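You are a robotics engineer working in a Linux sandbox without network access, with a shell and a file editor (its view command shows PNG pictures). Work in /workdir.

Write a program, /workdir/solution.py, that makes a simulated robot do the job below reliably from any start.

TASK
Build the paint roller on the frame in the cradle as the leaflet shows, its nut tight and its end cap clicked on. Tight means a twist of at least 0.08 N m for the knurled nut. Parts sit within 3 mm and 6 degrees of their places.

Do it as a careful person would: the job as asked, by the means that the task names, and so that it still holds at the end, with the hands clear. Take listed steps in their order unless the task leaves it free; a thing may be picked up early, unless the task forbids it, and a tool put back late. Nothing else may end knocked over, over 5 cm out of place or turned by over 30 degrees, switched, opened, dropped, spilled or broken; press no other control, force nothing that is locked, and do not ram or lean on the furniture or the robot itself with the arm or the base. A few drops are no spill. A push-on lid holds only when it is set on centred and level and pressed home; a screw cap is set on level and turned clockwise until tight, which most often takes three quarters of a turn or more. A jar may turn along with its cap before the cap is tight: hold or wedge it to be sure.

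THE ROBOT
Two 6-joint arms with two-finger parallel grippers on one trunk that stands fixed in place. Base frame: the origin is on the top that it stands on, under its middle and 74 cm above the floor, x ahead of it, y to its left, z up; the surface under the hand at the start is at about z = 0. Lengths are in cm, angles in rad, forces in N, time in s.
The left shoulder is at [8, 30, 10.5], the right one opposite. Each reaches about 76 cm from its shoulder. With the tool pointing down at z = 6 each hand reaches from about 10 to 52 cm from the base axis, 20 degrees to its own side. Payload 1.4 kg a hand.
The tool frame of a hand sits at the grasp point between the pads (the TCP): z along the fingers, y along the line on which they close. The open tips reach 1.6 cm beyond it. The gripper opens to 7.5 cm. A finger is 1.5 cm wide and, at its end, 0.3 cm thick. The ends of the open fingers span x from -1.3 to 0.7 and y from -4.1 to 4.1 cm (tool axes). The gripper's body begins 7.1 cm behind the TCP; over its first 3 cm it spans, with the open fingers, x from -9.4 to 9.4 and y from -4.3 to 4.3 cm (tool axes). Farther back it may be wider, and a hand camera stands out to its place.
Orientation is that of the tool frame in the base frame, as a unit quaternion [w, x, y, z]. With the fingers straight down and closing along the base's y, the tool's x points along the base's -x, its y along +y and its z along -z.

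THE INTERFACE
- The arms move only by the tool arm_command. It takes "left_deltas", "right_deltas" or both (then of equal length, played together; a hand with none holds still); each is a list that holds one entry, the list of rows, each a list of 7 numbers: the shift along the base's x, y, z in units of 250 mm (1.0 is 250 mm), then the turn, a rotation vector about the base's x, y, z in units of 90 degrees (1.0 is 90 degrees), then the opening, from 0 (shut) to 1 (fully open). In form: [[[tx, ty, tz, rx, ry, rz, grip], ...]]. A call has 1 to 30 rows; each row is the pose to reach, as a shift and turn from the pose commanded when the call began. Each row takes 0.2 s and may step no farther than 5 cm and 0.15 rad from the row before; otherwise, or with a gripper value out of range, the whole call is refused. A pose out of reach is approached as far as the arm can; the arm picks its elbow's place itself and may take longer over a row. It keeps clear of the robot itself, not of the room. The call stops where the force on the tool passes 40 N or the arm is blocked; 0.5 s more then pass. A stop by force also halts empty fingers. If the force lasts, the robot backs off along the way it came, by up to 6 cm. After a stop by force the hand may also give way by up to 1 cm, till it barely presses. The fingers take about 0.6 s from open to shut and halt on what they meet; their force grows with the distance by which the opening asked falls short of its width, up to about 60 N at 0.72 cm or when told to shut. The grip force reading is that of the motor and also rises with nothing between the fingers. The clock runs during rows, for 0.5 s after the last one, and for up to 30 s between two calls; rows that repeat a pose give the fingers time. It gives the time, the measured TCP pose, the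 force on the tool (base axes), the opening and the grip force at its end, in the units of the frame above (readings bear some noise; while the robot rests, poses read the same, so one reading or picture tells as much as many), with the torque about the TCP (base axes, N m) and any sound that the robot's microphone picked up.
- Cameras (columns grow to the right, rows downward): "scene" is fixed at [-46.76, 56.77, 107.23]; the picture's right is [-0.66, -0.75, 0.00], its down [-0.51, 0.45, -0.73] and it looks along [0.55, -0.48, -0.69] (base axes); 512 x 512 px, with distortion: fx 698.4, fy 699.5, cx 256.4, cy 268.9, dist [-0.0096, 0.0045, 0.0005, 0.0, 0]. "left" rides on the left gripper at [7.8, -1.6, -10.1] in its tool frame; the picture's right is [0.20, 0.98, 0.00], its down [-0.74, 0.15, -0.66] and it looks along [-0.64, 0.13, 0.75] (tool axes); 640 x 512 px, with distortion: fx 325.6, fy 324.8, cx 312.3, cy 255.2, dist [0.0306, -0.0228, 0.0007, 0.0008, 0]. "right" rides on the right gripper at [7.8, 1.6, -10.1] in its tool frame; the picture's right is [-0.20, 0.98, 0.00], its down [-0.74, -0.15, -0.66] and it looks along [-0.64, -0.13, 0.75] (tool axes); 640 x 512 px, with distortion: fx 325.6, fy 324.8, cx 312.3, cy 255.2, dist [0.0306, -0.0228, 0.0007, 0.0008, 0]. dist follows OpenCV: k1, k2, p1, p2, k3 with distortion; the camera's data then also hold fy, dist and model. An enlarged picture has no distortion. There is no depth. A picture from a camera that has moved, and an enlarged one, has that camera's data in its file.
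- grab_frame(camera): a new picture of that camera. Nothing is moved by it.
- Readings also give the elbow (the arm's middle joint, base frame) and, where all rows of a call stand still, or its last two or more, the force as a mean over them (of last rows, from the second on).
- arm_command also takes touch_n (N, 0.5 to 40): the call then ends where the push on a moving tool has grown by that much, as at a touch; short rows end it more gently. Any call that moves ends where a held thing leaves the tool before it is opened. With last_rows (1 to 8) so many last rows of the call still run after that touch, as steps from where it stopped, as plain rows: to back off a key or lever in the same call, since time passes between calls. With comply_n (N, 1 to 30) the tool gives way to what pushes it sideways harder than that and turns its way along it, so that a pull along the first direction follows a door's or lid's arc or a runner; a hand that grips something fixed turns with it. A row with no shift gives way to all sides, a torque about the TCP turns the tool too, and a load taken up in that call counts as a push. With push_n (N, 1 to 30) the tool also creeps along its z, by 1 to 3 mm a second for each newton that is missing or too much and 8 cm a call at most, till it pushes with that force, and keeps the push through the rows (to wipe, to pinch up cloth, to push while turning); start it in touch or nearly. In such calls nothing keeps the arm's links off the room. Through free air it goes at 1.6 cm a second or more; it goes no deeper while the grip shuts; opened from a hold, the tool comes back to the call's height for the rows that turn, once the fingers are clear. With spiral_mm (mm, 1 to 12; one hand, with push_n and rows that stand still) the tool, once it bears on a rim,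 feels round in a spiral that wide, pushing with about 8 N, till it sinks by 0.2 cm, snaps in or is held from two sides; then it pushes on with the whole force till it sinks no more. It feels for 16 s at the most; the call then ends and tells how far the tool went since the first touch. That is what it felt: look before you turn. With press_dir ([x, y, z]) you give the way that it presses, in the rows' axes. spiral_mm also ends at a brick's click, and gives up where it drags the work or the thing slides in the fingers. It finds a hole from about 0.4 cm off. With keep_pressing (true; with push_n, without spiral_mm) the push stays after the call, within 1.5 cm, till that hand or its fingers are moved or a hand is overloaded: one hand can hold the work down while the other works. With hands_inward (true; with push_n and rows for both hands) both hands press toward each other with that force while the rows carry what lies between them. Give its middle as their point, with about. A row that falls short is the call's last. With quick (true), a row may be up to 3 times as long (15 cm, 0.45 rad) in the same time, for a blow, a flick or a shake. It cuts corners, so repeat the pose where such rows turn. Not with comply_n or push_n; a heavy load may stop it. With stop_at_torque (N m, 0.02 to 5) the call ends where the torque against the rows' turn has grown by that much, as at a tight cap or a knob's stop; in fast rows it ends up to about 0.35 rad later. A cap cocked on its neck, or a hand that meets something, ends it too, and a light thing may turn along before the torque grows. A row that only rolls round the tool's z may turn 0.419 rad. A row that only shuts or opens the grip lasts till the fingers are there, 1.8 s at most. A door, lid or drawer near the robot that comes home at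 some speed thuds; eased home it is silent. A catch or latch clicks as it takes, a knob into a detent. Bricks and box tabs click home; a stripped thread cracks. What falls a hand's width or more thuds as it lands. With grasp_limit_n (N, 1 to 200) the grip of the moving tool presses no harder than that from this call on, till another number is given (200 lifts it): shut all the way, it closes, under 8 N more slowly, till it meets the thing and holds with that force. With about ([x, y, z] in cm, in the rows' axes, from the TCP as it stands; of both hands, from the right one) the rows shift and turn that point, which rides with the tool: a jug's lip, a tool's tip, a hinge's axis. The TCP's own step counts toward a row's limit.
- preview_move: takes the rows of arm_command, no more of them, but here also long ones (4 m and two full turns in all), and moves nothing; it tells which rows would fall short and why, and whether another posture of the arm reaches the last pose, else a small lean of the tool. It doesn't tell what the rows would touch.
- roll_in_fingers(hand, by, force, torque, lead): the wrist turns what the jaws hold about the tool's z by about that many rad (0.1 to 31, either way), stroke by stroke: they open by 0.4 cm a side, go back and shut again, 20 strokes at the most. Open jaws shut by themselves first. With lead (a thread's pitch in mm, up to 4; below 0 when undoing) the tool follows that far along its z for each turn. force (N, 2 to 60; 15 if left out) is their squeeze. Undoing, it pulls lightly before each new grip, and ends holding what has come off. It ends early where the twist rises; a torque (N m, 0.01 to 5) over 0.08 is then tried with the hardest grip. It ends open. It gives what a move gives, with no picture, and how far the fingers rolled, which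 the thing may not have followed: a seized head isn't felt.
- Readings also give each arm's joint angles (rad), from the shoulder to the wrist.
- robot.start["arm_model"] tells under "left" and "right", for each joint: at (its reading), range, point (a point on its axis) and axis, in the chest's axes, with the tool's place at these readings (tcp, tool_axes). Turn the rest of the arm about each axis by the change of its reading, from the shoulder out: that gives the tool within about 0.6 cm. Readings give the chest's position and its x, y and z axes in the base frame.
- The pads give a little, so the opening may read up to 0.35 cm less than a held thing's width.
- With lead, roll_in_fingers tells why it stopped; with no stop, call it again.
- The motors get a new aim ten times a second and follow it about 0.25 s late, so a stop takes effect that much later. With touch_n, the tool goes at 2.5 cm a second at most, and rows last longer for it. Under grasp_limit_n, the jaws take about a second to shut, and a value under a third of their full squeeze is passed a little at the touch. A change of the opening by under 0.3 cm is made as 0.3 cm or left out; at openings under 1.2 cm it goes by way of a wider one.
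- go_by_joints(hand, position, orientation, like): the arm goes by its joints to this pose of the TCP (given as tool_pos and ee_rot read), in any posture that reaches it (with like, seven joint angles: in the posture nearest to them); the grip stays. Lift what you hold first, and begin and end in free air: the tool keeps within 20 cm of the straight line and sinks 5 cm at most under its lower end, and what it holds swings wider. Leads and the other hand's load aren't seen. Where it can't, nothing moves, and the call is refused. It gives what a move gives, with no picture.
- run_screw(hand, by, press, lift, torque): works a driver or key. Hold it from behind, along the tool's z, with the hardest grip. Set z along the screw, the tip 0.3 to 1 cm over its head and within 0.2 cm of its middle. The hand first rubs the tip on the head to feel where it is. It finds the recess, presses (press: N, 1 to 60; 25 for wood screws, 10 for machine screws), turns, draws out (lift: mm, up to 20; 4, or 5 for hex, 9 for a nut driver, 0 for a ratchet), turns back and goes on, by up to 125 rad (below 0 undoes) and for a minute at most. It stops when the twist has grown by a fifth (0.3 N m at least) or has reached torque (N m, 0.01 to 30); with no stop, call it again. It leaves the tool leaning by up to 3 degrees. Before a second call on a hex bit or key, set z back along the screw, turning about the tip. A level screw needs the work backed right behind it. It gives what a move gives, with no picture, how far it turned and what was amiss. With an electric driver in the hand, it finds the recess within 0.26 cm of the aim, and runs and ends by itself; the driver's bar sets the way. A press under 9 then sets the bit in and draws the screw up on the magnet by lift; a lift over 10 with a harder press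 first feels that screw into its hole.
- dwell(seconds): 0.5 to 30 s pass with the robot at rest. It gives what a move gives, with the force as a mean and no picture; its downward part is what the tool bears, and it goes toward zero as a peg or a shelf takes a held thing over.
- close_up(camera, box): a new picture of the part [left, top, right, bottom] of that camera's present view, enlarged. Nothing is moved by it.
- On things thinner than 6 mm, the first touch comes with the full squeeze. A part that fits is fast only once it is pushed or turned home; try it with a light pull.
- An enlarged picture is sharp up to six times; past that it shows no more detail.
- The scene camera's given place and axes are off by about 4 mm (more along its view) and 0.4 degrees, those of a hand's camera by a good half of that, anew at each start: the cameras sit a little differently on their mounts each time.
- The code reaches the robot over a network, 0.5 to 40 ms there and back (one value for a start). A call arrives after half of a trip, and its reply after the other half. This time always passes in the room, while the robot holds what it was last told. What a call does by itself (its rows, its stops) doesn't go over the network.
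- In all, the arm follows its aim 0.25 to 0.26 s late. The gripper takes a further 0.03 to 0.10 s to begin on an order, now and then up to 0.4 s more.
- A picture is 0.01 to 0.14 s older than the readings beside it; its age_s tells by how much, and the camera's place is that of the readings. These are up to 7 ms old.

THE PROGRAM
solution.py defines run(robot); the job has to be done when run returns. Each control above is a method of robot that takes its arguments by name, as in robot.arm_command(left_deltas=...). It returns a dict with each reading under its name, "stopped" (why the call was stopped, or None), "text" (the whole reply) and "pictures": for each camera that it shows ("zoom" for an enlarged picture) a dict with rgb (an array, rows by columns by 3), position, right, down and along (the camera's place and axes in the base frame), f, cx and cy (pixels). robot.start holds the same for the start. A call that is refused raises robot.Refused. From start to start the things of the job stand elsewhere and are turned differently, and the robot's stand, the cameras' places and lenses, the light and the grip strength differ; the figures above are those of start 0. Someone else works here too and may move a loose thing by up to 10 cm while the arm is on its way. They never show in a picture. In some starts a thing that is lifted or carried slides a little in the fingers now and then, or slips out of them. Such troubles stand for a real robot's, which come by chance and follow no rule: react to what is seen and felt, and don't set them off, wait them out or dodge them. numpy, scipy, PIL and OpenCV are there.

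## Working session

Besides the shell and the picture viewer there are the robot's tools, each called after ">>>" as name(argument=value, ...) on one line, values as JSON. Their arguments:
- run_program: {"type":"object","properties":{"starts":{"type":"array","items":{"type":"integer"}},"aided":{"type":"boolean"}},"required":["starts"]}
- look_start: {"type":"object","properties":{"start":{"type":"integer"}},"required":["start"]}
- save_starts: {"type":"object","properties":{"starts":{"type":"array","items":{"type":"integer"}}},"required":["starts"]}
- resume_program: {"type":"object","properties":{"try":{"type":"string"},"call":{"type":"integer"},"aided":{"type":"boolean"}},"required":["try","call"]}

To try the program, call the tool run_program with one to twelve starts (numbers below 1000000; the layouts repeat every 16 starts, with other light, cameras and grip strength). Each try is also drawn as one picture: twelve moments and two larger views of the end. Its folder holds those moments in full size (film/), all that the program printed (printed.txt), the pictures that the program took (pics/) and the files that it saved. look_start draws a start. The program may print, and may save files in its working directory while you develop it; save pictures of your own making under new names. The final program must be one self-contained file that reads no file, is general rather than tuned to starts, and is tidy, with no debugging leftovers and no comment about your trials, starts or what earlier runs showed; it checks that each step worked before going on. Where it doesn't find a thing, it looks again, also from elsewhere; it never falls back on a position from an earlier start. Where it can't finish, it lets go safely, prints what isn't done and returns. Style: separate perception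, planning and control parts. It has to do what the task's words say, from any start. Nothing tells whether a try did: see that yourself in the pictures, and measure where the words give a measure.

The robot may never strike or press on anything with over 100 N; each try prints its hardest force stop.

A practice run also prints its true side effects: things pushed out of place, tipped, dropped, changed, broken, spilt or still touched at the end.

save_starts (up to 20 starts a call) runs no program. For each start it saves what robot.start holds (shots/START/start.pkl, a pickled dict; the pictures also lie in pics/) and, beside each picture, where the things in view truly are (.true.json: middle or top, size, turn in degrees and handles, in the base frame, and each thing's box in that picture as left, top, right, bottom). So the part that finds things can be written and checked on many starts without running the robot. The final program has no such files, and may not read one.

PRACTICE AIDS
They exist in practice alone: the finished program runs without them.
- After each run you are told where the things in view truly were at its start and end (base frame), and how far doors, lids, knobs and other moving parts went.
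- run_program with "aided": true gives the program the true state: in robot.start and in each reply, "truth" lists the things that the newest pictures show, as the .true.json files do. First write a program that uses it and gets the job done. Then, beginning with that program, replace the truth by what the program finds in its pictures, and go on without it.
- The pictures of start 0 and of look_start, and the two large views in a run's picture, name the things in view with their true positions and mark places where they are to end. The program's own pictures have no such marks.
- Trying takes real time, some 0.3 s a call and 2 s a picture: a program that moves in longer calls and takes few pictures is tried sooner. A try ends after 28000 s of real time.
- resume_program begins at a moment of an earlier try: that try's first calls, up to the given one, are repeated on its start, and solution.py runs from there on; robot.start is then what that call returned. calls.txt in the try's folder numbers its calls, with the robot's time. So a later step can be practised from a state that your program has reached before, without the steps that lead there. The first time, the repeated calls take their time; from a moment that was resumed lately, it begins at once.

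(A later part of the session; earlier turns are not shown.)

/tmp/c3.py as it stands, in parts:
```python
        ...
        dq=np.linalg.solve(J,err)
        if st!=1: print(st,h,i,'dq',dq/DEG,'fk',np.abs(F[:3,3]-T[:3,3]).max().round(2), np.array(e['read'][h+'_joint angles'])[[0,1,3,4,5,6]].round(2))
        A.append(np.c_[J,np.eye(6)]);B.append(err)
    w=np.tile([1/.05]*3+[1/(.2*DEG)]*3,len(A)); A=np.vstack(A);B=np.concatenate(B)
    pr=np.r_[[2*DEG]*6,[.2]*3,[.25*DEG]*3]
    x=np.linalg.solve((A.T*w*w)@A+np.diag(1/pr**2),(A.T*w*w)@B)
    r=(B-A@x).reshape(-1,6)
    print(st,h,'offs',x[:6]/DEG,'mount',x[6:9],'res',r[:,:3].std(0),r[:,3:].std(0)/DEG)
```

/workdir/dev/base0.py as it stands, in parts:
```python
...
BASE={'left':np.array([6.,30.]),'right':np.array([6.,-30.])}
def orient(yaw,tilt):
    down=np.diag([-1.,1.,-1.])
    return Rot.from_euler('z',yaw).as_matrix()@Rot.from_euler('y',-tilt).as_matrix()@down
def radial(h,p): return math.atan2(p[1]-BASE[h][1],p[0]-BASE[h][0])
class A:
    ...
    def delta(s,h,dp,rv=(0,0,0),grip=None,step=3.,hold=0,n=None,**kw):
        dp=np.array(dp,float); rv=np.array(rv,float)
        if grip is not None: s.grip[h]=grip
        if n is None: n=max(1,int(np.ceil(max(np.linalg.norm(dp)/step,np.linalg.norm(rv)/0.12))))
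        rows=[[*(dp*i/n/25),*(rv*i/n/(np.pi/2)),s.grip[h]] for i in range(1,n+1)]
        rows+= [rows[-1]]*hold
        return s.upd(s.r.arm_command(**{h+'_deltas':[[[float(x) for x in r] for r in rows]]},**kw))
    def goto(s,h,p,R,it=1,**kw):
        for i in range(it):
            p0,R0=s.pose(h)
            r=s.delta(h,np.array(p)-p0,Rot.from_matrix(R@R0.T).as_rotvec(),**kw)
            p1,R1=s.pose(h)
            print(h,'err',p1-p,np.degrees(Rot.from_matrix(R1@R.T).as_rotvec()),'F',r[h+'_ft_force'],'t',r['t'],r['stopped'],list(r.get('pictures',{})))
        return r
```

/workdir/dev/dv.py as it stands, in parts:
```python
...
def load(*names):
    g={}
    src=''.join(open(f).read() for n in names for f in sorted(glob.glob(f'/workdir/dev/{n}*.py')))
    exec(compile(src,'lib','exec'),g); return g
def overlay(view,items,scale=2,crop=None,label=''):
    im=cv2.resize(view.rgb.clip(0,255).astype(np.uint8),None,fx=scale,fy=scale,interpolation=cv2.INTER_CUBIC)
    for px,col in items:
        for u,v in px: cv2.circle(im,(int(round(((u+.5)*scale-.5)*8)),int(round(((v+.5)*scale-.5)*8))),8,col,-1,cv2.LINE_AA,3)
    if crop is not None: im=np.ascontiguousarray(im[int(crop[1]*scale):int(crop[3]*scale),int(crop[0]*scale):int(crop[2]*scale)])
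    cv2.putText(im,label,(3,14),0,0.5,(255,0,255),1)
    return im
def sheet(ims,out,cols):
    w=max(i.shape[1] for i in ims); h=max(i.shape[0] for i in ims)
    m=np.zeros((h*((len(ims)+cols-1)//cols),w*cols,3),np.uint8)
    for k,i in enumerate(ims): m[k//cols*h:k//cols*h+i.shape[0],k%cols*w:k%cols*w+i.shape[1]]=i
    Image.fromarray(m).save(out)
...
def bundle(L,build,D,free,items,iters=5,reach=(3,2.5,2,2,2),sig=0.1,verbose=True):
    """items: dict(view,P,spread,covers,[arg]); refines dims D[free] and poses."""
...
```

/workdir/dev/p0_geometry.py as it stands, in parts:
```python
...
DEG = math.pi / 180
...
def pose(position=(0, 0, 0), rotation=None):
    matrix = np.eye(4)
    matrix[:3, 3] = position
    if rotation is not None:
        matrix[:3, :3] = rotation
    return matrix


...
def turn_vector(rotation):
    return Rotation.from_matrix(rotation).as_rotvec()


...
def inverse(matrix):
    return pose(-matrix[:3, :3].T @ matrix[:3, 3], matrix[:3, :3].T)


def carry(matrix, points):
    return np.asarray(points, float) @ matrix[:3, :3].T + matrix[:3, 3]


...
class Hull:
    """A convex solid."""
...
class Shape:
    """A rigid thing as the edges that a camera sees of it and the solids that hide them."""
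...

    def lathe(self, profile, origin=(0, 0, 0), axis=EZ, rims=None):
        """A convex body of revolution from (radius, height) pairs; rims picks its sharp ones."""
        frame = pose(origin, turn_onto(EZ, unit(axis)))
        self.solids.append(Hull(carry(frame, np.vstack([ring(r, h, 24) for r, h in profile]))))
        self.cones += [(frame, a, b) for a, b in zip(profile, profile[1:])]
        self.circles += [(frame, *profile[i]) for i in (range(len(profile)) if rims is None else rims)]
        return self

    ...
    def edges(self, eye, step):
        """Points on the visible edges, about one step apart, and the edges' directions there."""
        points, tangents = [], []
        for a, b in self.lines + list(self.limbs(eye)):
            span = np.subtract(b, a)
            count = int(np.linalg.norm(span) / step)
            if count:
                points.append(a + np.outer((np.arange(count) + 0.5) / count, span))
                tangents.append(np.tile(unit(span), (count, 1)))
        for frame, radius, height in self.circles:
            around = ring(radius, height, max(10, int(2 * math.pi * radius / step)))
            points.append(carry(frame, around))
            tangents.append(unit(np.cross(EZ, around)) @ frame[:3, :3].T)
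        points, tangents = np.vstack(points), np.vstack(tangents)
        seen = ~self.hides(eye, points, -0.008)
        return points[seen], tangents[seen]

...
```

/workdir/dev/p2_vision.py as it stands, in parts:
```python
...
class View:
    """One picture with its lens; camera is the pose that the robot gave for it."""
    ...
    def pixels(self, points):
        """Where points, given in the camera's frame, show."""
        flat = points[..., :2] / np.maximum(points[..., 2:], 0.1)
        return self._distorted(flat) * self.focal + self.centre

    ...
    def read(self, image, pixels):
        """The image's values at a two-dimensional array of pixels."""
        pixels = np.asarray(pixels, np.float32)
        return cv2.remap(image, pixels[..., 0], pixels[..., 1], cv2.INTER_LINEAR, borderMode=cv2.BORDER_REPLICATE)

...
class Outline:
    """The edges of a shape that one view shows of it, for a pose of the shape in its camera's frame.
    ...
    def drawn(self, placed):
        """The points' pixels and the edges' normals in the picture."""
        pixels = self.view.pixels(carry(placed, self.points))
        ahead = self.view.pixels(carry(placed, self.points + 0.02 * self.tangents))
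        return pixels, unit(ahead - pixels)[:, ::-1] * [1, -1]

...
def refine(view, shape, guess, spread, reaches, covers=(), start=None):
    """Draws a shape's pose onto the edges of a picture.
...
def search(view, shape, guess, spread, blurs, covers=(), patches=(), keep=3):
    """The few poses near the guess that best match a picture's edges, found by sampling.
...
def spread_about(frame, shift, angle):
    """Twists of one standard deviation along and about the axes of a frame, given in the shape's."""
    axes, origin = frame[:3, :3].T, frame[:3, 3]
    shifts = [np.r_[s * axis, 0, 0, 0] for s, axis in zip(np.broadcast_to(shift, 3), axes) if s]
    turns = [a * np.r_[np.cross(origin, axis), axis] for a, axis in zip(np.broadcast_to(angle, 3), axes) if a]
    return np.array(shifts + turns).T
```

```bash
cd /workdir; python3 - <<'EOF'
s=open('/tmp/c3.py').read()
s=s.replace("        if st!=1: print","        if 0: print")
s=s.replace("A.append(np.c_[J,np.eye(6)])","Bt=np.r_[T[:3,:3].T,np.zeros((3,3))]; G=np.array([np.cross(a,T[:3,3]-p)[2] for a,p in sc])/30;A.append(np.c_[J,np.eye(6),Bt,J[:,1:4]*G[1:4]])")
s=s.replace("pr=np.r_[[2*DEG]*6,[.2]*3,[.25*DEG]*3]","pr=np.r_[[2*DEG]*6,[.2]*3,[.25*DEG]*3,[.5]*3,[float(sys.argv[1])*DEG]*3]")
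s=s.replace("'mount',x[6:9],","'mount',x[6:9],'base',x[12:15],'sag',x[15:]/DEG,")
open('/tmp/c4.py','w').write(s)
EOF
python3 /tmp/c4.py 0.001; python3 /tmp/c4.py 1
```

```text
1 left offs [ 0.182  0.388 -0.178 -1.384  1.572  0.981] mount [-0.588  0.191 -0.018] base [-0.974 -0.065  0.006] sag [-0. -0. -0.] res [0.103 0.112 0.07 ] [0.23  0.21  0.439]
1 right offs [ 0.473  1.068 -0.767  2.743  1.55  -1.663] mount [-0.102  0.083 -0.474] base [ 0.733  0.093 -0.184] sag [-0. -0. -0.] res [0.111 0.094 0.064] [0.248 0.294 0.277]
7 left offs [-0.251  0.178 -1.494  0.881  0.307  0.143] mount [-0.442 -0.043 -0.067] base [-0.318 -0.232 -0.267] sag [-0.  0. -0.] res [0.043 0.057 0.089] [0.189 0.172 0.145]
7 right offs [ 0.301  0.916 -0.995  1.729  0.08  -2.581] mount [-0.082 -0.168 -0.109] base [ 0.495 -0.064 -0.211] sag [-0. -0. -0.] res [0.053 0.088 0.072] [0.119 0.151 0.132]
14 left offs [ 0.163  0.534 -0.442  3.261  1.301 -1.806] mount [-0.32   0.01  -0.056] base [ 0.969 -0.241 -0.123] sag [-0. -0. -0.] res [0.045 0.077 0.072] [0.169 0.183 0.082]
14 right offs [ 0.619  0.508 -0.98   2.71   1.436  0.453] mount [-0.1   -0.31  -0.132] base [ 0.746 -0.192 -0.203] sag [-0. -0. -0.] res [0.043 0.1   0.072] [0.176 0.138 0.13 ]
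1 left offs [ 0.205  0.036  0.478 -1.901  1.557  1.001] mount [-0.545  0.192  0.11 ] base [-0.959 -0.051  0.276] sag [-0.195  0.181 -1.067] res [0.1  0.11 0.07] [0.228 0.196 0.44 ]
1 right offs [ 0.519  0.178  0.078  1.795  1.511 -1.622] mount [-0.038  0.085 -0.25 ] base [0.766 0.056 0.282] sag [-0.498 -0.135 -1.59 ] res [0.098 0.094 0.06 ] [0.245 0.275 0.281]
7 left offs [-0.219 -1.365  1.001 -0.422  0.254  0.172] mount [-0.439 -0.04  -0.042] base [-0.247 -0.263  0.138] sag [-0.868  0.919 -1.233] res [0.035 0.048 0.074] [0.191 0.125 0.141]
7 right offs [ 0.325  0.326  0.029  1.176  0.063 -2.56 ] mount [-0.064 -0.169 -0.049] base [ 0.523 -0.062  0.   ] sag [-0.323  0.412 -0.762] res [0.049 0.087 0.073] [0.121 0.134 0.134]
14 left offs [ 0.184 -0.222  0.522  2.578  1.274 -1.786] mount [-0.308  0.011  0.   ] base [ 0.999 -0.242  0.126] sag [-0.428  0.163 -0.72 ] res [0.045 0.075 0.07 ] [0.165 0.159 0.085]
14 right offs [ 0.659 -0.49  -0.021  1.87   1.396  0.49 ] mount [-0.078 -0.311 -0.027] base [ 0.787 -0.208  0.122] sag [-0.556 -0.04  -0.88 ] res [0.032 0.097 0.068] [0.172 0.118 0.128]
```

```bash
cd /workdir
cat dev/base0.py > solution.py; sed -i '/print(h,.err./d' solution.py; cat >> solution.py <<'EOF'
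def run(robot):
    a=A(robot)
    d=math.radians
    log=[]
    def shot(c,box=None):
        r=robot.grab_frame(camera=c) if box is None else robot.close_up(camera=c,box=box)
        p=list(r['pictures'].values())[0]
        log.append(dict(cam=c,box=box,pic=p,read={k:v for k,v in a.last.items() if k not in('pictures',)},truth=r.get('truth')))
    p=robot.start['pictures']['scene']
    def proj(P):
        q=np.array(P)-p['position']; z=q@p['along']
        return p['cx']+p['f']*(q@p['right'])/z, p['cy']+p['f']*(q@p['down'])/z
    h='right'
    P=np.array([34,-14,24.])
    # the hand level, so that the camera above sees its face, then its side
    for roll,g in ((0,1),(0,0),(90,0),(90,1)):
        R=orient(radial(h,P),d(70))@Rot.from_euler('z',d(roll)).as_matrix()
        a.goto(h,P,R,it=2,grip=g,hold=2)
        for k,w in ((0,22),(7,55)):
            u,v=proj(P-R[:,2]*k); shot('scene',[int(u-w),int(v-w),int(u+w),int(v+w)])
    for h,sg in (('right',-1),('left',1)):
        P=np.array([30,sg*24,20.])
        a.goto(h,P,orient(radial(h,P),d(12)),it=1)
        for g in (1,0.75,0.5,0.25,0.1):
            a.delta(h,[0,0,0],grip=g,hold=2); shot(h)
    pickle.dump(log,open('log.pkl','wb'))
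EOF
```

```text
(no output)
```

>>> run_program(starts=[7])

```text
start 7: the program ran to its end; ended at 31 s after 38 calls; force stops 0; side effects: none; picture: runs/005_start7/film.png
truly, at the start (base frame, cm): spindle collar middle [38.5, -17.6, 0.5], turned -133.0 degrees; spindle collar middle [40.1, 10.5, 0.5], turned -13.0 degrees; flanged roller hub middle [13.8, 5.9, 0.9], turned -9.0 degrees; roller cage middle [19.9, -11.2, 2.4], turned -117.0 degrees; plain roller hub middle [39.6, -10.9, 0.7], turned -58.0 degrees; roller sleeve middle [17.9, 15.9, 5.1], turned 11.0 degrees; knurled nut middle [28.2, -11.7, 0.6], turned -8.0 degrees; roller end cap middle [29.1, -22.4, 0.6], turned 113.0 degrees; folded teal t-shirt middle [33.7, 42.5, 3.1], turned -89.0 degrees; folded teal t-shirt middle [34.0, 42.9, 1.0], turned -91.0 degrees; roller frame middle [36.2, 1.0, 9.3], turned 0.0 degrees; leaflet middle [63.4, 2.4, 13.3], turned -96.0 degrees
truly, at the end (base frame, cm): spindle collar middle [38.5, -17.6, 0.5], turned -133.0 degrees; spindle collar middle [40.1, 10.5, 0.5], turned -13.0 degrees; flanged roller hub middle [13.8, 5.9, 0.9], turned -9.0 degrees; roller cage middle [19.9, -11.2, 2.4], turned -117.0 degrees; plain roller hub middle [39.6, -10.9, 0.7], turned -58.0 degrees; roller sleeve middle [17.9, 15.9, 5.1], turned 11.0 degrees; knurled nut middle [28.2, -11.7, 0.6], turned -8.0 degrees; roller end cap middle [29.1, -22.4, 0.6], turned 113.0 degrees; folded teal t-shirt middle [33.7, 42.5, 3.1], turned -89.0 degrees; folded teal t-shirt middle [34.0, 42.9, 1.0], turned -91.0 degrees; roller frame middle [36.2, 1.0, 9.3], turned 0.0 degrees; leaflet middle [63.4, 2.4, 13.3], turned -96.0 degrees
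```

```bash
cd /workdir; cat > /tmp/f1.py <<'EOF'
import sys; sys.path.insert(0,'/workdir/dev')
from dv import *
globals().update(load('p0','p2'))
log=pickle.load(open('/workdir/runs/005_start7/log.pkl','rb'))
ims=[]
for e in log[:8]:
    v=View(e['pic']); h='right'
    q=e['read'][h+'_ee_rot']; T=pose(e['read'][h+'_tool_pos'],Rotation.from_quat([*q[1:],q[0]]).as_matrix())
    P=inverse(v.camera)@T
    v.rgb=255*(v.rgb/255)**.6
    ax=lambda a:v.pixels(carry(P,np.outer(np.arange(-8,9),a)))
    ims.append(overlay(v,[(ax(EX),(255,0,0)),(ax(EY),(0,255,0)),(ax(EZ),(0,0,255))],1))
sheet(ims,'/tmp/a.png',4)
EOF
python3 /tmp/f1.py
```

```text
(no output)
```

View /tmp/a.png

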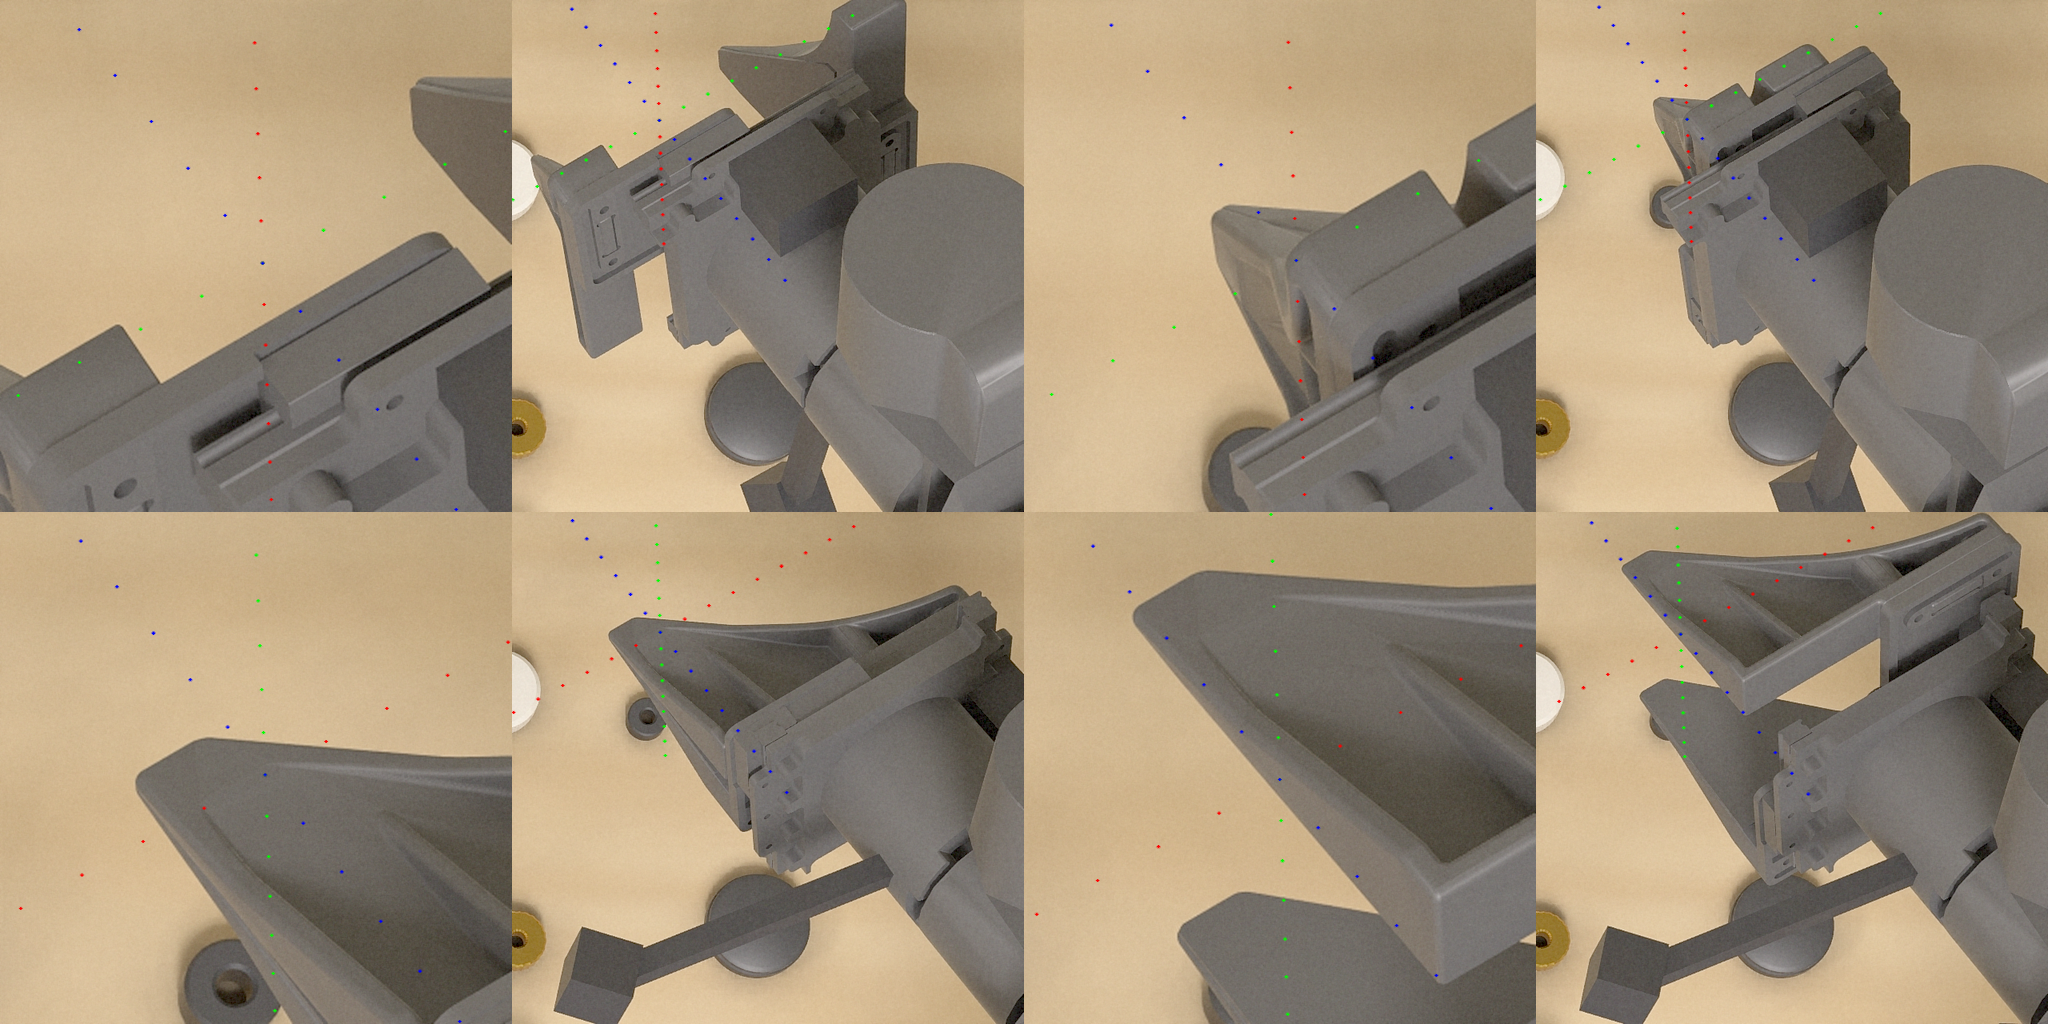

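```bash
cd /workdir; cat dev/base0.py > solution.py; sed -i '/print(h,.err./d' solution.py; cat >> solution.py <<'EOF'
def run(robot):
    a=A(robot)
    d=math.radians
    log=[]
    def shot(c,box=None,h=None):
        r=robot.grab_frame(camera=c) if box is None else robot.close_up(camera=c,box=box)
        p=list(r['pictures'].values())[0]
        log.append(dict(cam=c,box=box,pic=p,h=h,read={k:v for k,v in a.last.items() if k not in('pictures',)},truth=r.get('truth')))
    p=robot.start['pictures']['scene']
    def proj(P):
        q=np.array(P)-p['position']; z=q@p['along']
        return p['cx']+p['f']*(q@p['right'])/z, p['cy']+p['f']*(q@p['down'])/z
    for h,sg in (('right',-1),('left',1)):
        P=np.array([33,sg*4,30.])
        w=P-p['position']; w/=np.linalg.norm(w)
        z=np.array([*(P[:2]-BASE[h]),0]); z-=w*(z@w); z/=np.linalg.norm(z)
        R0=np.array([w,np.cross(z,w),z]).T
        for roll,g in ((0,1),(90,0.3),(-90,0.0)):
            R=R0@Rot.from_euler('z',d(roll)).as_matrix()
            if roll==-90: a.goto(h,P,R0)
            a.goto(h,P,R,it=3,grip=g,hold=2)
            for k,ww in ((1,20),(6,75)):
                u,v=proj(P-R[:,2]*k); shot('scene',[int(u-ww),int(v-ww),int(u+ww),int(v+ww)],h)
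        P=np.array([30,sg*30,24.])
        a.goto(h,P,orient(radial(h,P),d(30)),it=1)
    pickle.dump(log,open('log.pkl','wb'))
EOF
```

```text
(no output)
```

>>> run_program(starts=[7])

```text
start 7: the program ran to its end; ended at 51 s after 34 calls; force stops 0; side effects: none; picture: runs/006_start7/film.png
truly, at the start (base frame, cm): spindle collar middle [38.5, -17.6, 0.5], turned -133.0 degrees; spindle collar middle [40.1, 10.5, 0.5], turned -13.0 degrees; flanged roller hub middle [13.8, 5.9, 0.9], turned -9.0 degrees; roller cage middle [19.9, -11.2, 2.4], turned -117.0 degrees; plain roller hub middle [39.6, -10.9, 0.7], turned -58.0 degrees; roller sleeve middle [17.9, 15.9, 5.1], turned 11.0 degrees; knurled nut middle [28.2, -11.7, 0.6], turned -8.0 degrees; roller end cap middle [29.1, -22.4, 0.6], turned 113.0 degrees; folded teal t-shirt middle [33.7, 42.5, 3.1], turned -89.0 degrees; folded teal t-shirt middle [34.0, 42.9, 1.0], turned -91.0 degrees; roller frame middle [36.2, 1.0, 9.3], turned 0.0 degrees; leaflet middle [63.4, 2.4, 13.3], turned -96.0 degrees
truly, at the end (base frame, cm): spindle collar middle [38.5, -17.6, 0.5], turned -133.0 degrees; spindle collar middle [40.1, 10.5, 0.5], turned -13.0 degrees; flanged roller hub middle [13.8, 5.9, 0.9], turned -9.0 degrees; roller cage middle [19.9, -11.2, 2.4], turned -117.0 degrees; plain roller hub middle [39.6, -10.9, 0.7], turned -58.0 degrees; roller sleeve middle [17.9, 15.9, 5.1], turned 11.0 degrees; knurled nut middle [28.2, -11.7, 0.6], turned -8.0 degrees; roller end cap middle [29.1, -22.4, 0.6], turned 113.0 degrees; folded teal t-shirt middle [33.7, 42.5, 3.1], turned -89.0 degrees; folded teal t-shirt middle [34.0, 42.9, 1.0], turned -91.0 degrees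; roller frame middle [36.2, 1.0, 9.3], turned 0.0 degrees; leaflet middle [63.4, 2.4, 13.3], turned -96.0 degrees
```

```bash
cd /workdir; cat > /tmp/f1.py <<'EOF'
import sys; sys.path.insert(0,'/workdir/dev')
from dv import *
globals().update(load('p0','p2'))
log=pickle.load(open('/workdir/runs/006_start7/log.pkl','rb'))
ims=[]
for i,e in enumerate(log):
    v=View(e['pic']); h=e['h']
    q=e['read'][h+'_ee_rot']; T=pose(e['read'][h+'_tool_pos'],Rotation.from_quat([*q[1:],q[0]]).as_matrix())
    P=inverse(v.camera)@T
    eye=inverse(P)[:3,3]; print(i,eye)
    ax=EY if abs(eye[0])>abs(eye[1]) else EX
    s=20 if i%2 else 70; c=-7 if i%2 else -1
    U,V=np.meshgrid(np.arange(500)-250,np.arange(500)-250)
    pts=U[...,None]/s*ax+(V[...,None]/s+c)*EZ
    im=v.read(255*(v.rgb/255)**.6,v.pixels(carry(P,pts))).astype(np.uint8)
    st=2 if i%2 else 1
    for k in range(-20,21,st):
        x=int(250+k*s); y=int(250+(k-c)*s)
        if 0<=x<500: im[::4,x]=(0,0,255) if k else (255,0,0); cv2.putText(im,str(k),(x,495),0,.35,(0,0,255))
        if 0<=y<500: im[y,::4]=(0,0,255) if k else (255,0,0); cv2.putText(im,str(k),(0,y),0,.35,(0,0,255))
    cv2.putText(im,h+(' y' if ax[1] else ' x'),(30,14),0,.5,(255,0,255)); ims.append(im)
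sheet([ims[i] for i in (0,2,4,8,1,3,5,9)],'/tmp/a.png',4)
EOF
python3 /tmp/f1.py
```

```text
0 [-82.254  -0.104  -0.041]
1 [-82.254  -0.104  -0.041]
2 [-0.386 82.214  0.194]
3 [-0.386 82.214  0.194]
4 [  0.006 -82.077   0.709]
5 [  0.006 -82.077   0.709]
6 [-82.217   0.226   0.425]
7 [-82.217   0.226   0.425]
8 [-0.258 82.105  0.572]
9 [-0.258 82.105  0.572]
10 [  0.088 -82.003   0.649]
11 [  0.088 -82.003   0.649]
```

View /tmp/a.png

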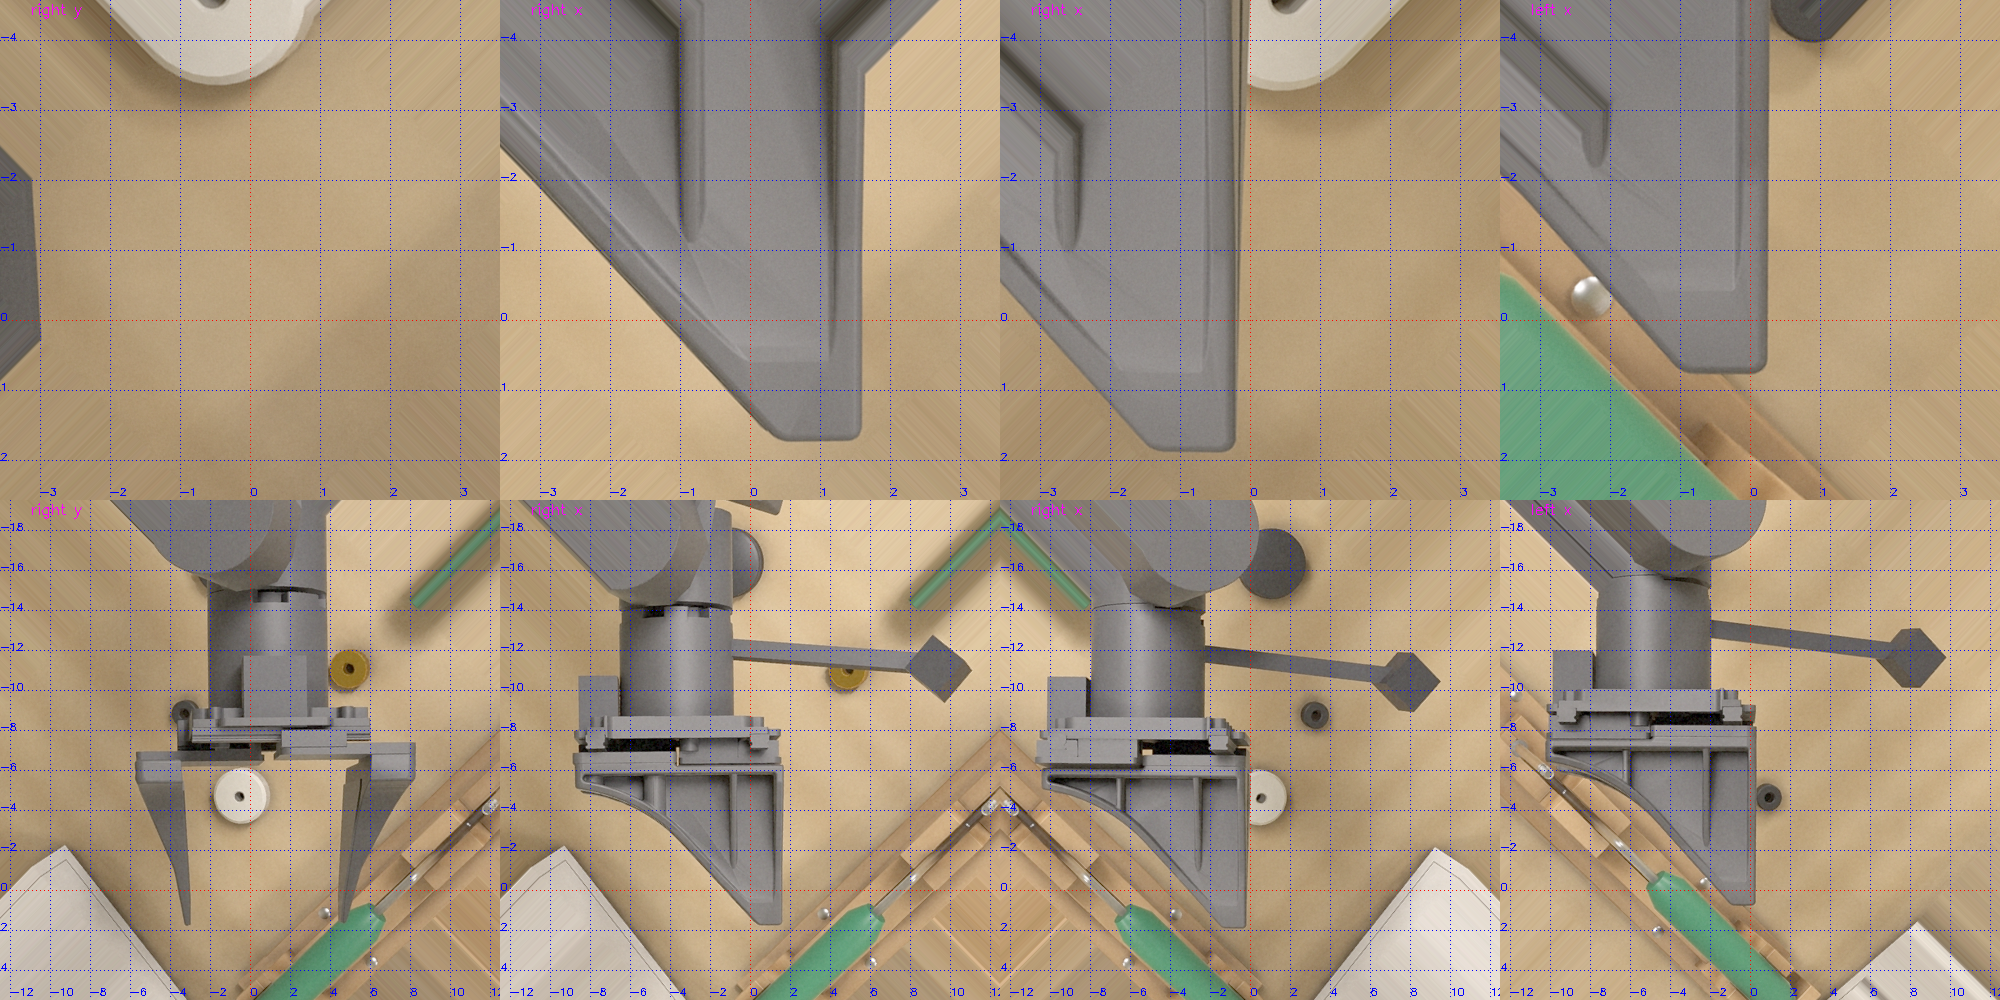

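```bash
cd /workdir
python3 - <<'EOF'
s=open('/workdir/dev/p0_geometry.py').read()
s=s.replace('''    def lathe(self''','''    def solid(self, corners, lines=()):
        """A convex body; lines lists the pairs of its corners that edges join."""
        self.solids.append(Hull(corners))
        self.lines += [(corners[a], corners[b]) for a, b in lines]
        return self

    def lathe(self''')
open('/workdir/dev/p0_geometry.py','w').write(s)
EOF
cat > dev/f2.py <<'EOF'
import sys; sys.path.insert(0,'/workdir/dev')
from dv import *
L=load('p0','p2'); globals().update(L)
F=dict(xf=.68,zt=1.57,xt=-.5,t0=.28,z1=-1.8,x1=-3.65,t1=.95,z2=-5.5,t2=2.2,y0=0.,y1=0.)
def fingers(D,w):
    g=type('G',(),D); s=Shape()
    for k in (-1,1):
        f=lambda c:np.array([[x,k*(w/2+y),z] for x,y,z in c])
        s.solid(f([(g.xf,g.y0,g.zt),(g.xt,g.y0,g.zt),(g.xf,g.t0,g.zt),(g.xt,g.t0,g.zt),(g.x1,g.y1,g.z1),(g.xf,g.t1,g.z1),(g.xf,g.y1,g.z1),(g.x1,.5,g.z1)]),[(0,1),(1,3),(2,3),(1,4),(2,5)])
        s.solid(f([(g.xf,g.t1,g.z1),(g.xf,g.t2,g.z2),(g.xf,g.y1,g.z1),(g.xf,.2,g.z2),(g.x1,g.y1,g.z1),(g.x1,.5,g.z1),(-7,.2,g.z2),(-7,1.5,g.z2)]),[(0,1)])
    return s
def tool(read,h):
    q=read[h+'_ee_rot']; return pose(read[h+'_tool_pos'],Rotation.from_quat([*q[1:],q[0]]).as_matrix())
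if __name__=='__main__':
  items=[]
  data=[]
  for st in range(16):
    d=pickle.load(open(f'/workdir/shots/{st}/start.pkl','rb'))
    for h in ('left','right'): data.append((st,h,d['pictures'][h],d))
  for e in pickle.load(open('/workdir/runs/005_start7/log.pkl','rb'))[8:]: data.append((107,e['cam'],e['pic'],e['read']))
  for st,h,pic,d in data:
    v=View(pic); g=inverse(v.camera)@tool(d,h); w=d[h+'_width']
    sp=spread_about(inverse(g),.25,.15*DEG); S=fingers(F,w)
    c=search(v,S,g,sp,(8,8,5,5,3))
    P,s=max((refine(v,S,g,sp,(6,4,3,2.5),start=x) for x in c),key=lambda a:a[1])
    items.append(dict(view=v,P=P,guess=g,spread=sp,arg=w,st=st,h=h,s=s))
  F2=bundle(L,fingers,F,[k for k in F if k not in('z2','z1','zt','xf')],items,iters=6)
  ims=[]
  for e in items:
    v=e['view']; S=fingers(F2,e['arg']); P,s=refine(v,S,e['guess'],e['spread'],(3,2.5),start=e['P'])
    m=inverse(P); m0=inverse(e['guess'])
    if e['st'] in (0,1,7,14,107): print(e['st'],e['h'],e['arg'],'%.2f'%s,m0[:3,3],m[:3,3]-m0[:3,3],turn_vector(m[:3,:3]@m0[:3,:3].T)/DEG)
    e['d']=m[:3,3]-m0[:3,3]
    if e['st'] in (0,107): ims.append(overlay(v,[(Outline(v,S,P).drawn(P)[0],(0,255,255))],2,(150,160,490,330)))
  for h in ('left','right'):
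    d=np.array([e['d'] for e in items if e['h']==h and e['st']<100]); print(h,d.mean(0),d.std(0))
  sheet(ims[:6],'/tmp/a.png',3)
EOF
python3 dev/f2.py
```

```text
0 rms 0.496 step 0.141
1 rms 0.403 step 0.049
2 rms 0.332 step 0.034
3 rms 0.323 step 0.031
4 rms 0.311 step 0.032
5 rms 0.299 step 0.031
xt=-0.616(16), t0=0.299(9), x1=-3.440(30), t1=0.921(9), t2=2.416(12), y0=0.018(6), y1=0.091(8)
0 left 7.49 0.72 [ 7.83  -1.542 -9.961] [-0.048  0.06   0.256] [-0.058  0.038  0.023]
0 right 7.49 0.65 [  7.73    1.673 -10.003] [-0.246 -0.058  0.29 ] [ 0.018  0.012 -0.017]
1 left 7.49 0.67 [ 7.75  -1.583 -9.987] [-0.356  0.092  0.277] [-0.021  0.004  0.014]
1 right 7.49 0.72 [  7.749   1.543 -10.023] [-0.029  0.161 -0.225] [ 0.031  0.025 -0.041]
7 left 7.5 0.64 [ 7.924 -1.675 -9.854] [-0.338  0.075 -0.138] [-0.012 -0.016  0.001]
7 right 7.5 0.72 [  7.913   1.646 -10.03 ] [-0.139 -0.172  0.033] [-0.05   0.036  0.025]
14 left 7.5 0.73 [ 7.87  -1.642 -9.964] [-0.351  0.043 -0.018] [-0.02   0.015  0.02 ]
14 right 7.5 0.66 [  7.773   1.698 -10.039] [ 0.087 -0.321 -0.097] [0.011 0.017 0.039]
107 right 7.5 0.69 [  7.894   1.687 -10.015] [-0.112 -0.214  0.022] [-0.082  0.026  0.049]
107 right 5.6 0.69 [  7.874   1.693 -10.031] [-0.1   -0.213  0.005] [-0.088  0.019  0.038]
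107 right 3.7 0.69 [  7.9     1.666 -10.017] [ 0.032 -0.173  0.051] [ 0.008  0.005 -0.007]
107 right 1.9 0.61 [  7.889   1.654 -10.035] [ 0.053 -0.122 -0.186] [0.035 0.015 0.02 ]
107 right 0.8 0.59 [  7.891   1.684 -10.046] [ 0.098 -0.187 -0.023] [0.031 0.012 0.001]
107 left 7.5 0.64 [ 7.924 -1.7   -9.897] [-0.355  0.106 -0.126] [-0.011 -0.021 -0.002]
107 left 5.6 0.61 [ 7.93  -1.74  -9.888] [-0.334  0.133 -0.11 ] [-0.008 -0.024 -0.   ]
107 left 3.8 0.66 [ 7.934 -1.705 -9.899] [-0.322  0.11  -0.137] [-0.028 -0.016  0.012]
107 left 1.9 0.60 [ 7.931 -1.723 -9.898] [-0.288  0.116 -0.204] [-0.035 -0.019  0.015]
107 left 0.8 0.60 [ 7.905 -1.71  -9.896] [-0.259  0.103 -0.208] [-0.028 -0.024  0.001]
left [-0.082  0.036 -0.031] [0.256 0.12  0.172]
right [-0.036  0.03   0.025] [0.209 0.191 0.192]
```

View /tmp/a.png

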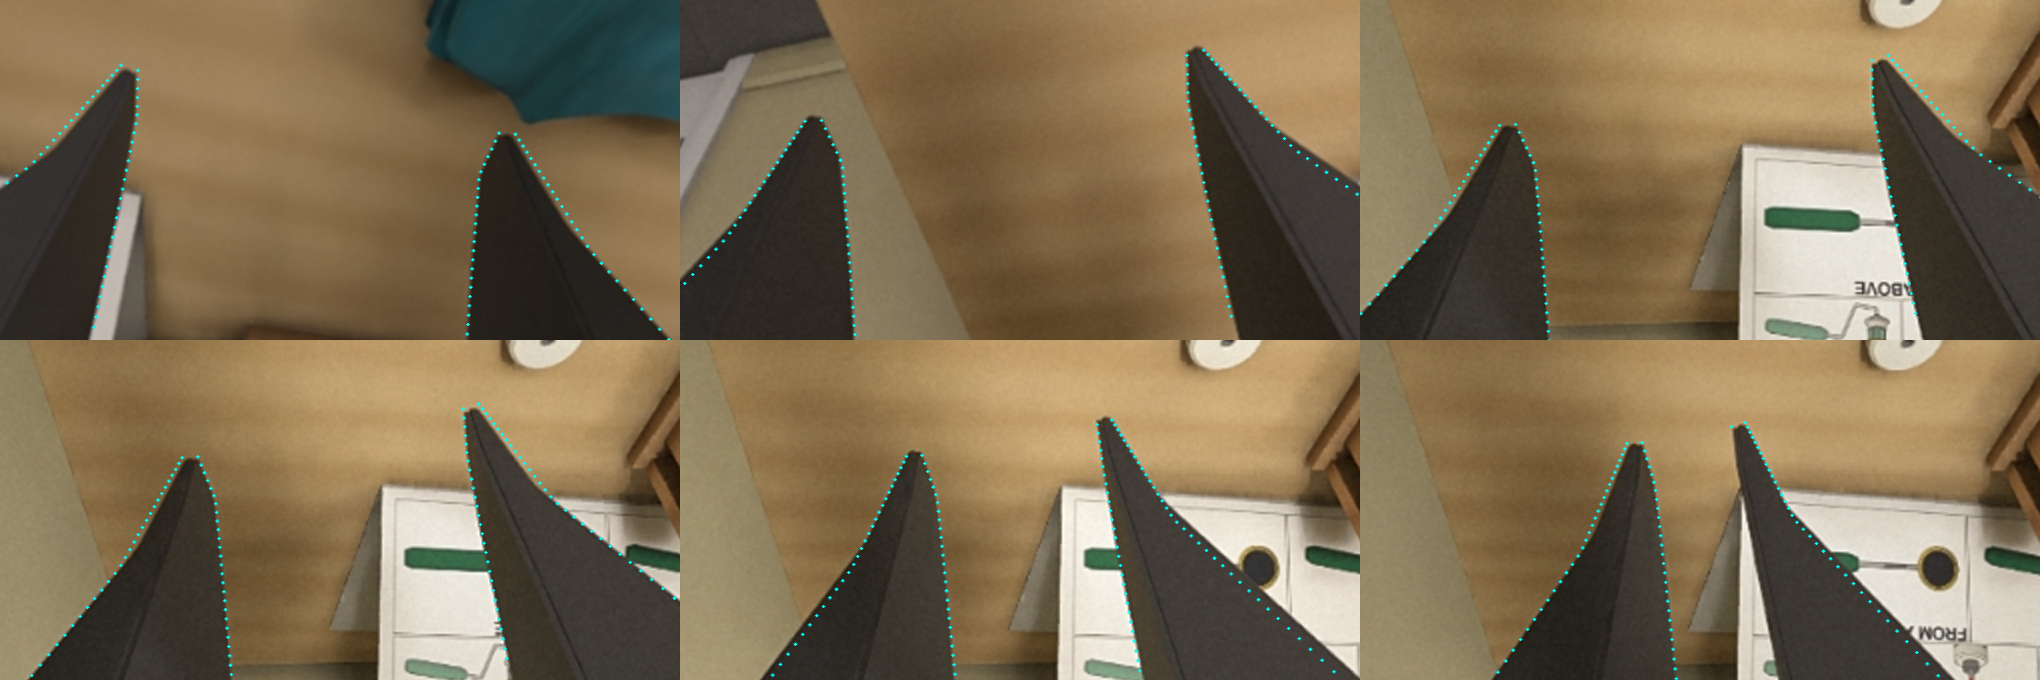

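```bash
cd /workdir; python3 - <<'EOF'
s=open('/workdir/dev/p0_geometry.py').read()
s=s.replace('''            count = int(np.linalg.norm(span) / step)
''','''            count = round(np.linalg.norm(span) / step)
''')
open('/workdir/dev/p0_geometry.py','w').write(s)
s=open('/workdir/dev/f2.py').read()
s=s.replace("F=dict(xf=.68,zt=1.57,xt=-.5,t0=.28,z1=-1.8,x1=-3.65,t1=.95,z2=-5.5,t2=2.2,y0=0.,y1=0.)","F=dict(xf=.68,zt=1.57,xt=-.6,t0=.28,z1=-1.3,x1=-3.1,t1=.75,z2=-5.5,t2=2.6,y0=0.,y1=0.05,tm=.2)")
s=s.replace("[(0,1),(1,3),(2,3),(1,4),(2,5)])","[(0,1),(0,2),(1,4),(2,5)])")
s=s.replace("not in('z2','z1','zt','xf')],items,iters=6)","not in('z2','zt','xf','tm')],items,iters=12,reach=(4,4,3,3,2.5,2),sig=.2)")
open('/workdir/dev/f2.py','w').write(s)
EOF
python3 dev/f2.py | tail -22
```

```text
11 rms 0.177 step 0.0
xt=-0.520(14), t0=0.290(6), z1=-1.137(15), x1=-2.894(30), t1=0.775(7), t2=2.591(6), y0=0.012(5), y1=0.078(7)
0 left 7.49 0.96 [ 7.83  -1.542 -9.961] [0.062 0.048 0.337] [-0.198 -0.01   0.103]
0 right 7.49 0.98 [  7.73    1.673 -10.003] [-0.256 -0.063  0.268] [ 0.014  0.009 -0.02 ]
1 left 7.49 0.97 [ 7.75  -1.583 -9.987] [-0.366  0.092  0.241] [-0.058  0.012  0.045]
1 right 7.49 0.98 [  7.749   1.543 -10.023] [ 0.085  0.179 -0.155] [ 0.156  0.018 -0.107]
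7 left 7.5 0.98 [ 7.924 -1.675 -9.854] [-0.361  0.08  -0.188] [ 0.015  0.03  -0.009]
7 right 7.5 0.96 [  7.913   1.646 -10.03 ] [-0.024 -0.159  0.107] [ 0.057 -0.022 -0.036]
14 left 7.5 0.96 [ 7.87  -1.642 -9.964] [-0.239  0.027  0.06 ] [-0.156 -0.059  0.091]
14 right 7.5 0.97 [  7.773   1.698 -10.039] [ 0.087 -0.346 -0.102] [-0.16  -0.024  0.129]
107 right 7.5 0.96 [  7.894   1.687 -10.015] [-0.001 -0.204  0.087] [-0.017 -0.012  0.008]
107 right 5.6 0.96 [  7.874   1.693 -10.031] [ 0.017 -0.199  0.09 ] [ 0.003 -0.037 -0.004]
107 right 3.7 0.97 [  7.9     1.666 -10.017] [ 0.017 -0.186  0.063] [-0.035 -0.025  0.007]
107 right 1.9 0.97 [  7.889   1.654 -10.035] [ 0.021 -0.185  0.099] [-0.035 -0.026  0.028]
107 right 0.8 0.97 [  7.891   1.684 -10.046] [ 0.024 -0.217  0.101] [-0.038 -0.024  0.026]
107 left 7.5 0.95 [ 7.924 -1.7   -9.897] [-0.371  0.113 -0.155] [ 0.04  -0.01  -0.032]
107 left 5.6 0.95 [ 7.93  -1.74  -9.888] [-0.358  0.139 -0.158] [ 0.02   0.016 -0.013]
107 left 3.8 0.98 [ 7.934 -1.705 -9.899] [-0.343  0.115 -0.164] [-0.005 -0.006 -0.001]
107 left 1.9 0.97 [ 7.931 -1.723 -9.898] [-0.322  0.121 -0.195] [-0.031 -0.026  0.001]
107 left 0.8 0.98 [ 7.905 -1.71  -9.896] [-0.304  0.108 -0.185] [-0.037 -0.035 -0.011]
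left [-0.005  0.024  0.004] [0.297 0.121 0.174]
right [0.025 0.035 0.053] [0.221 0.199 0.191]
```

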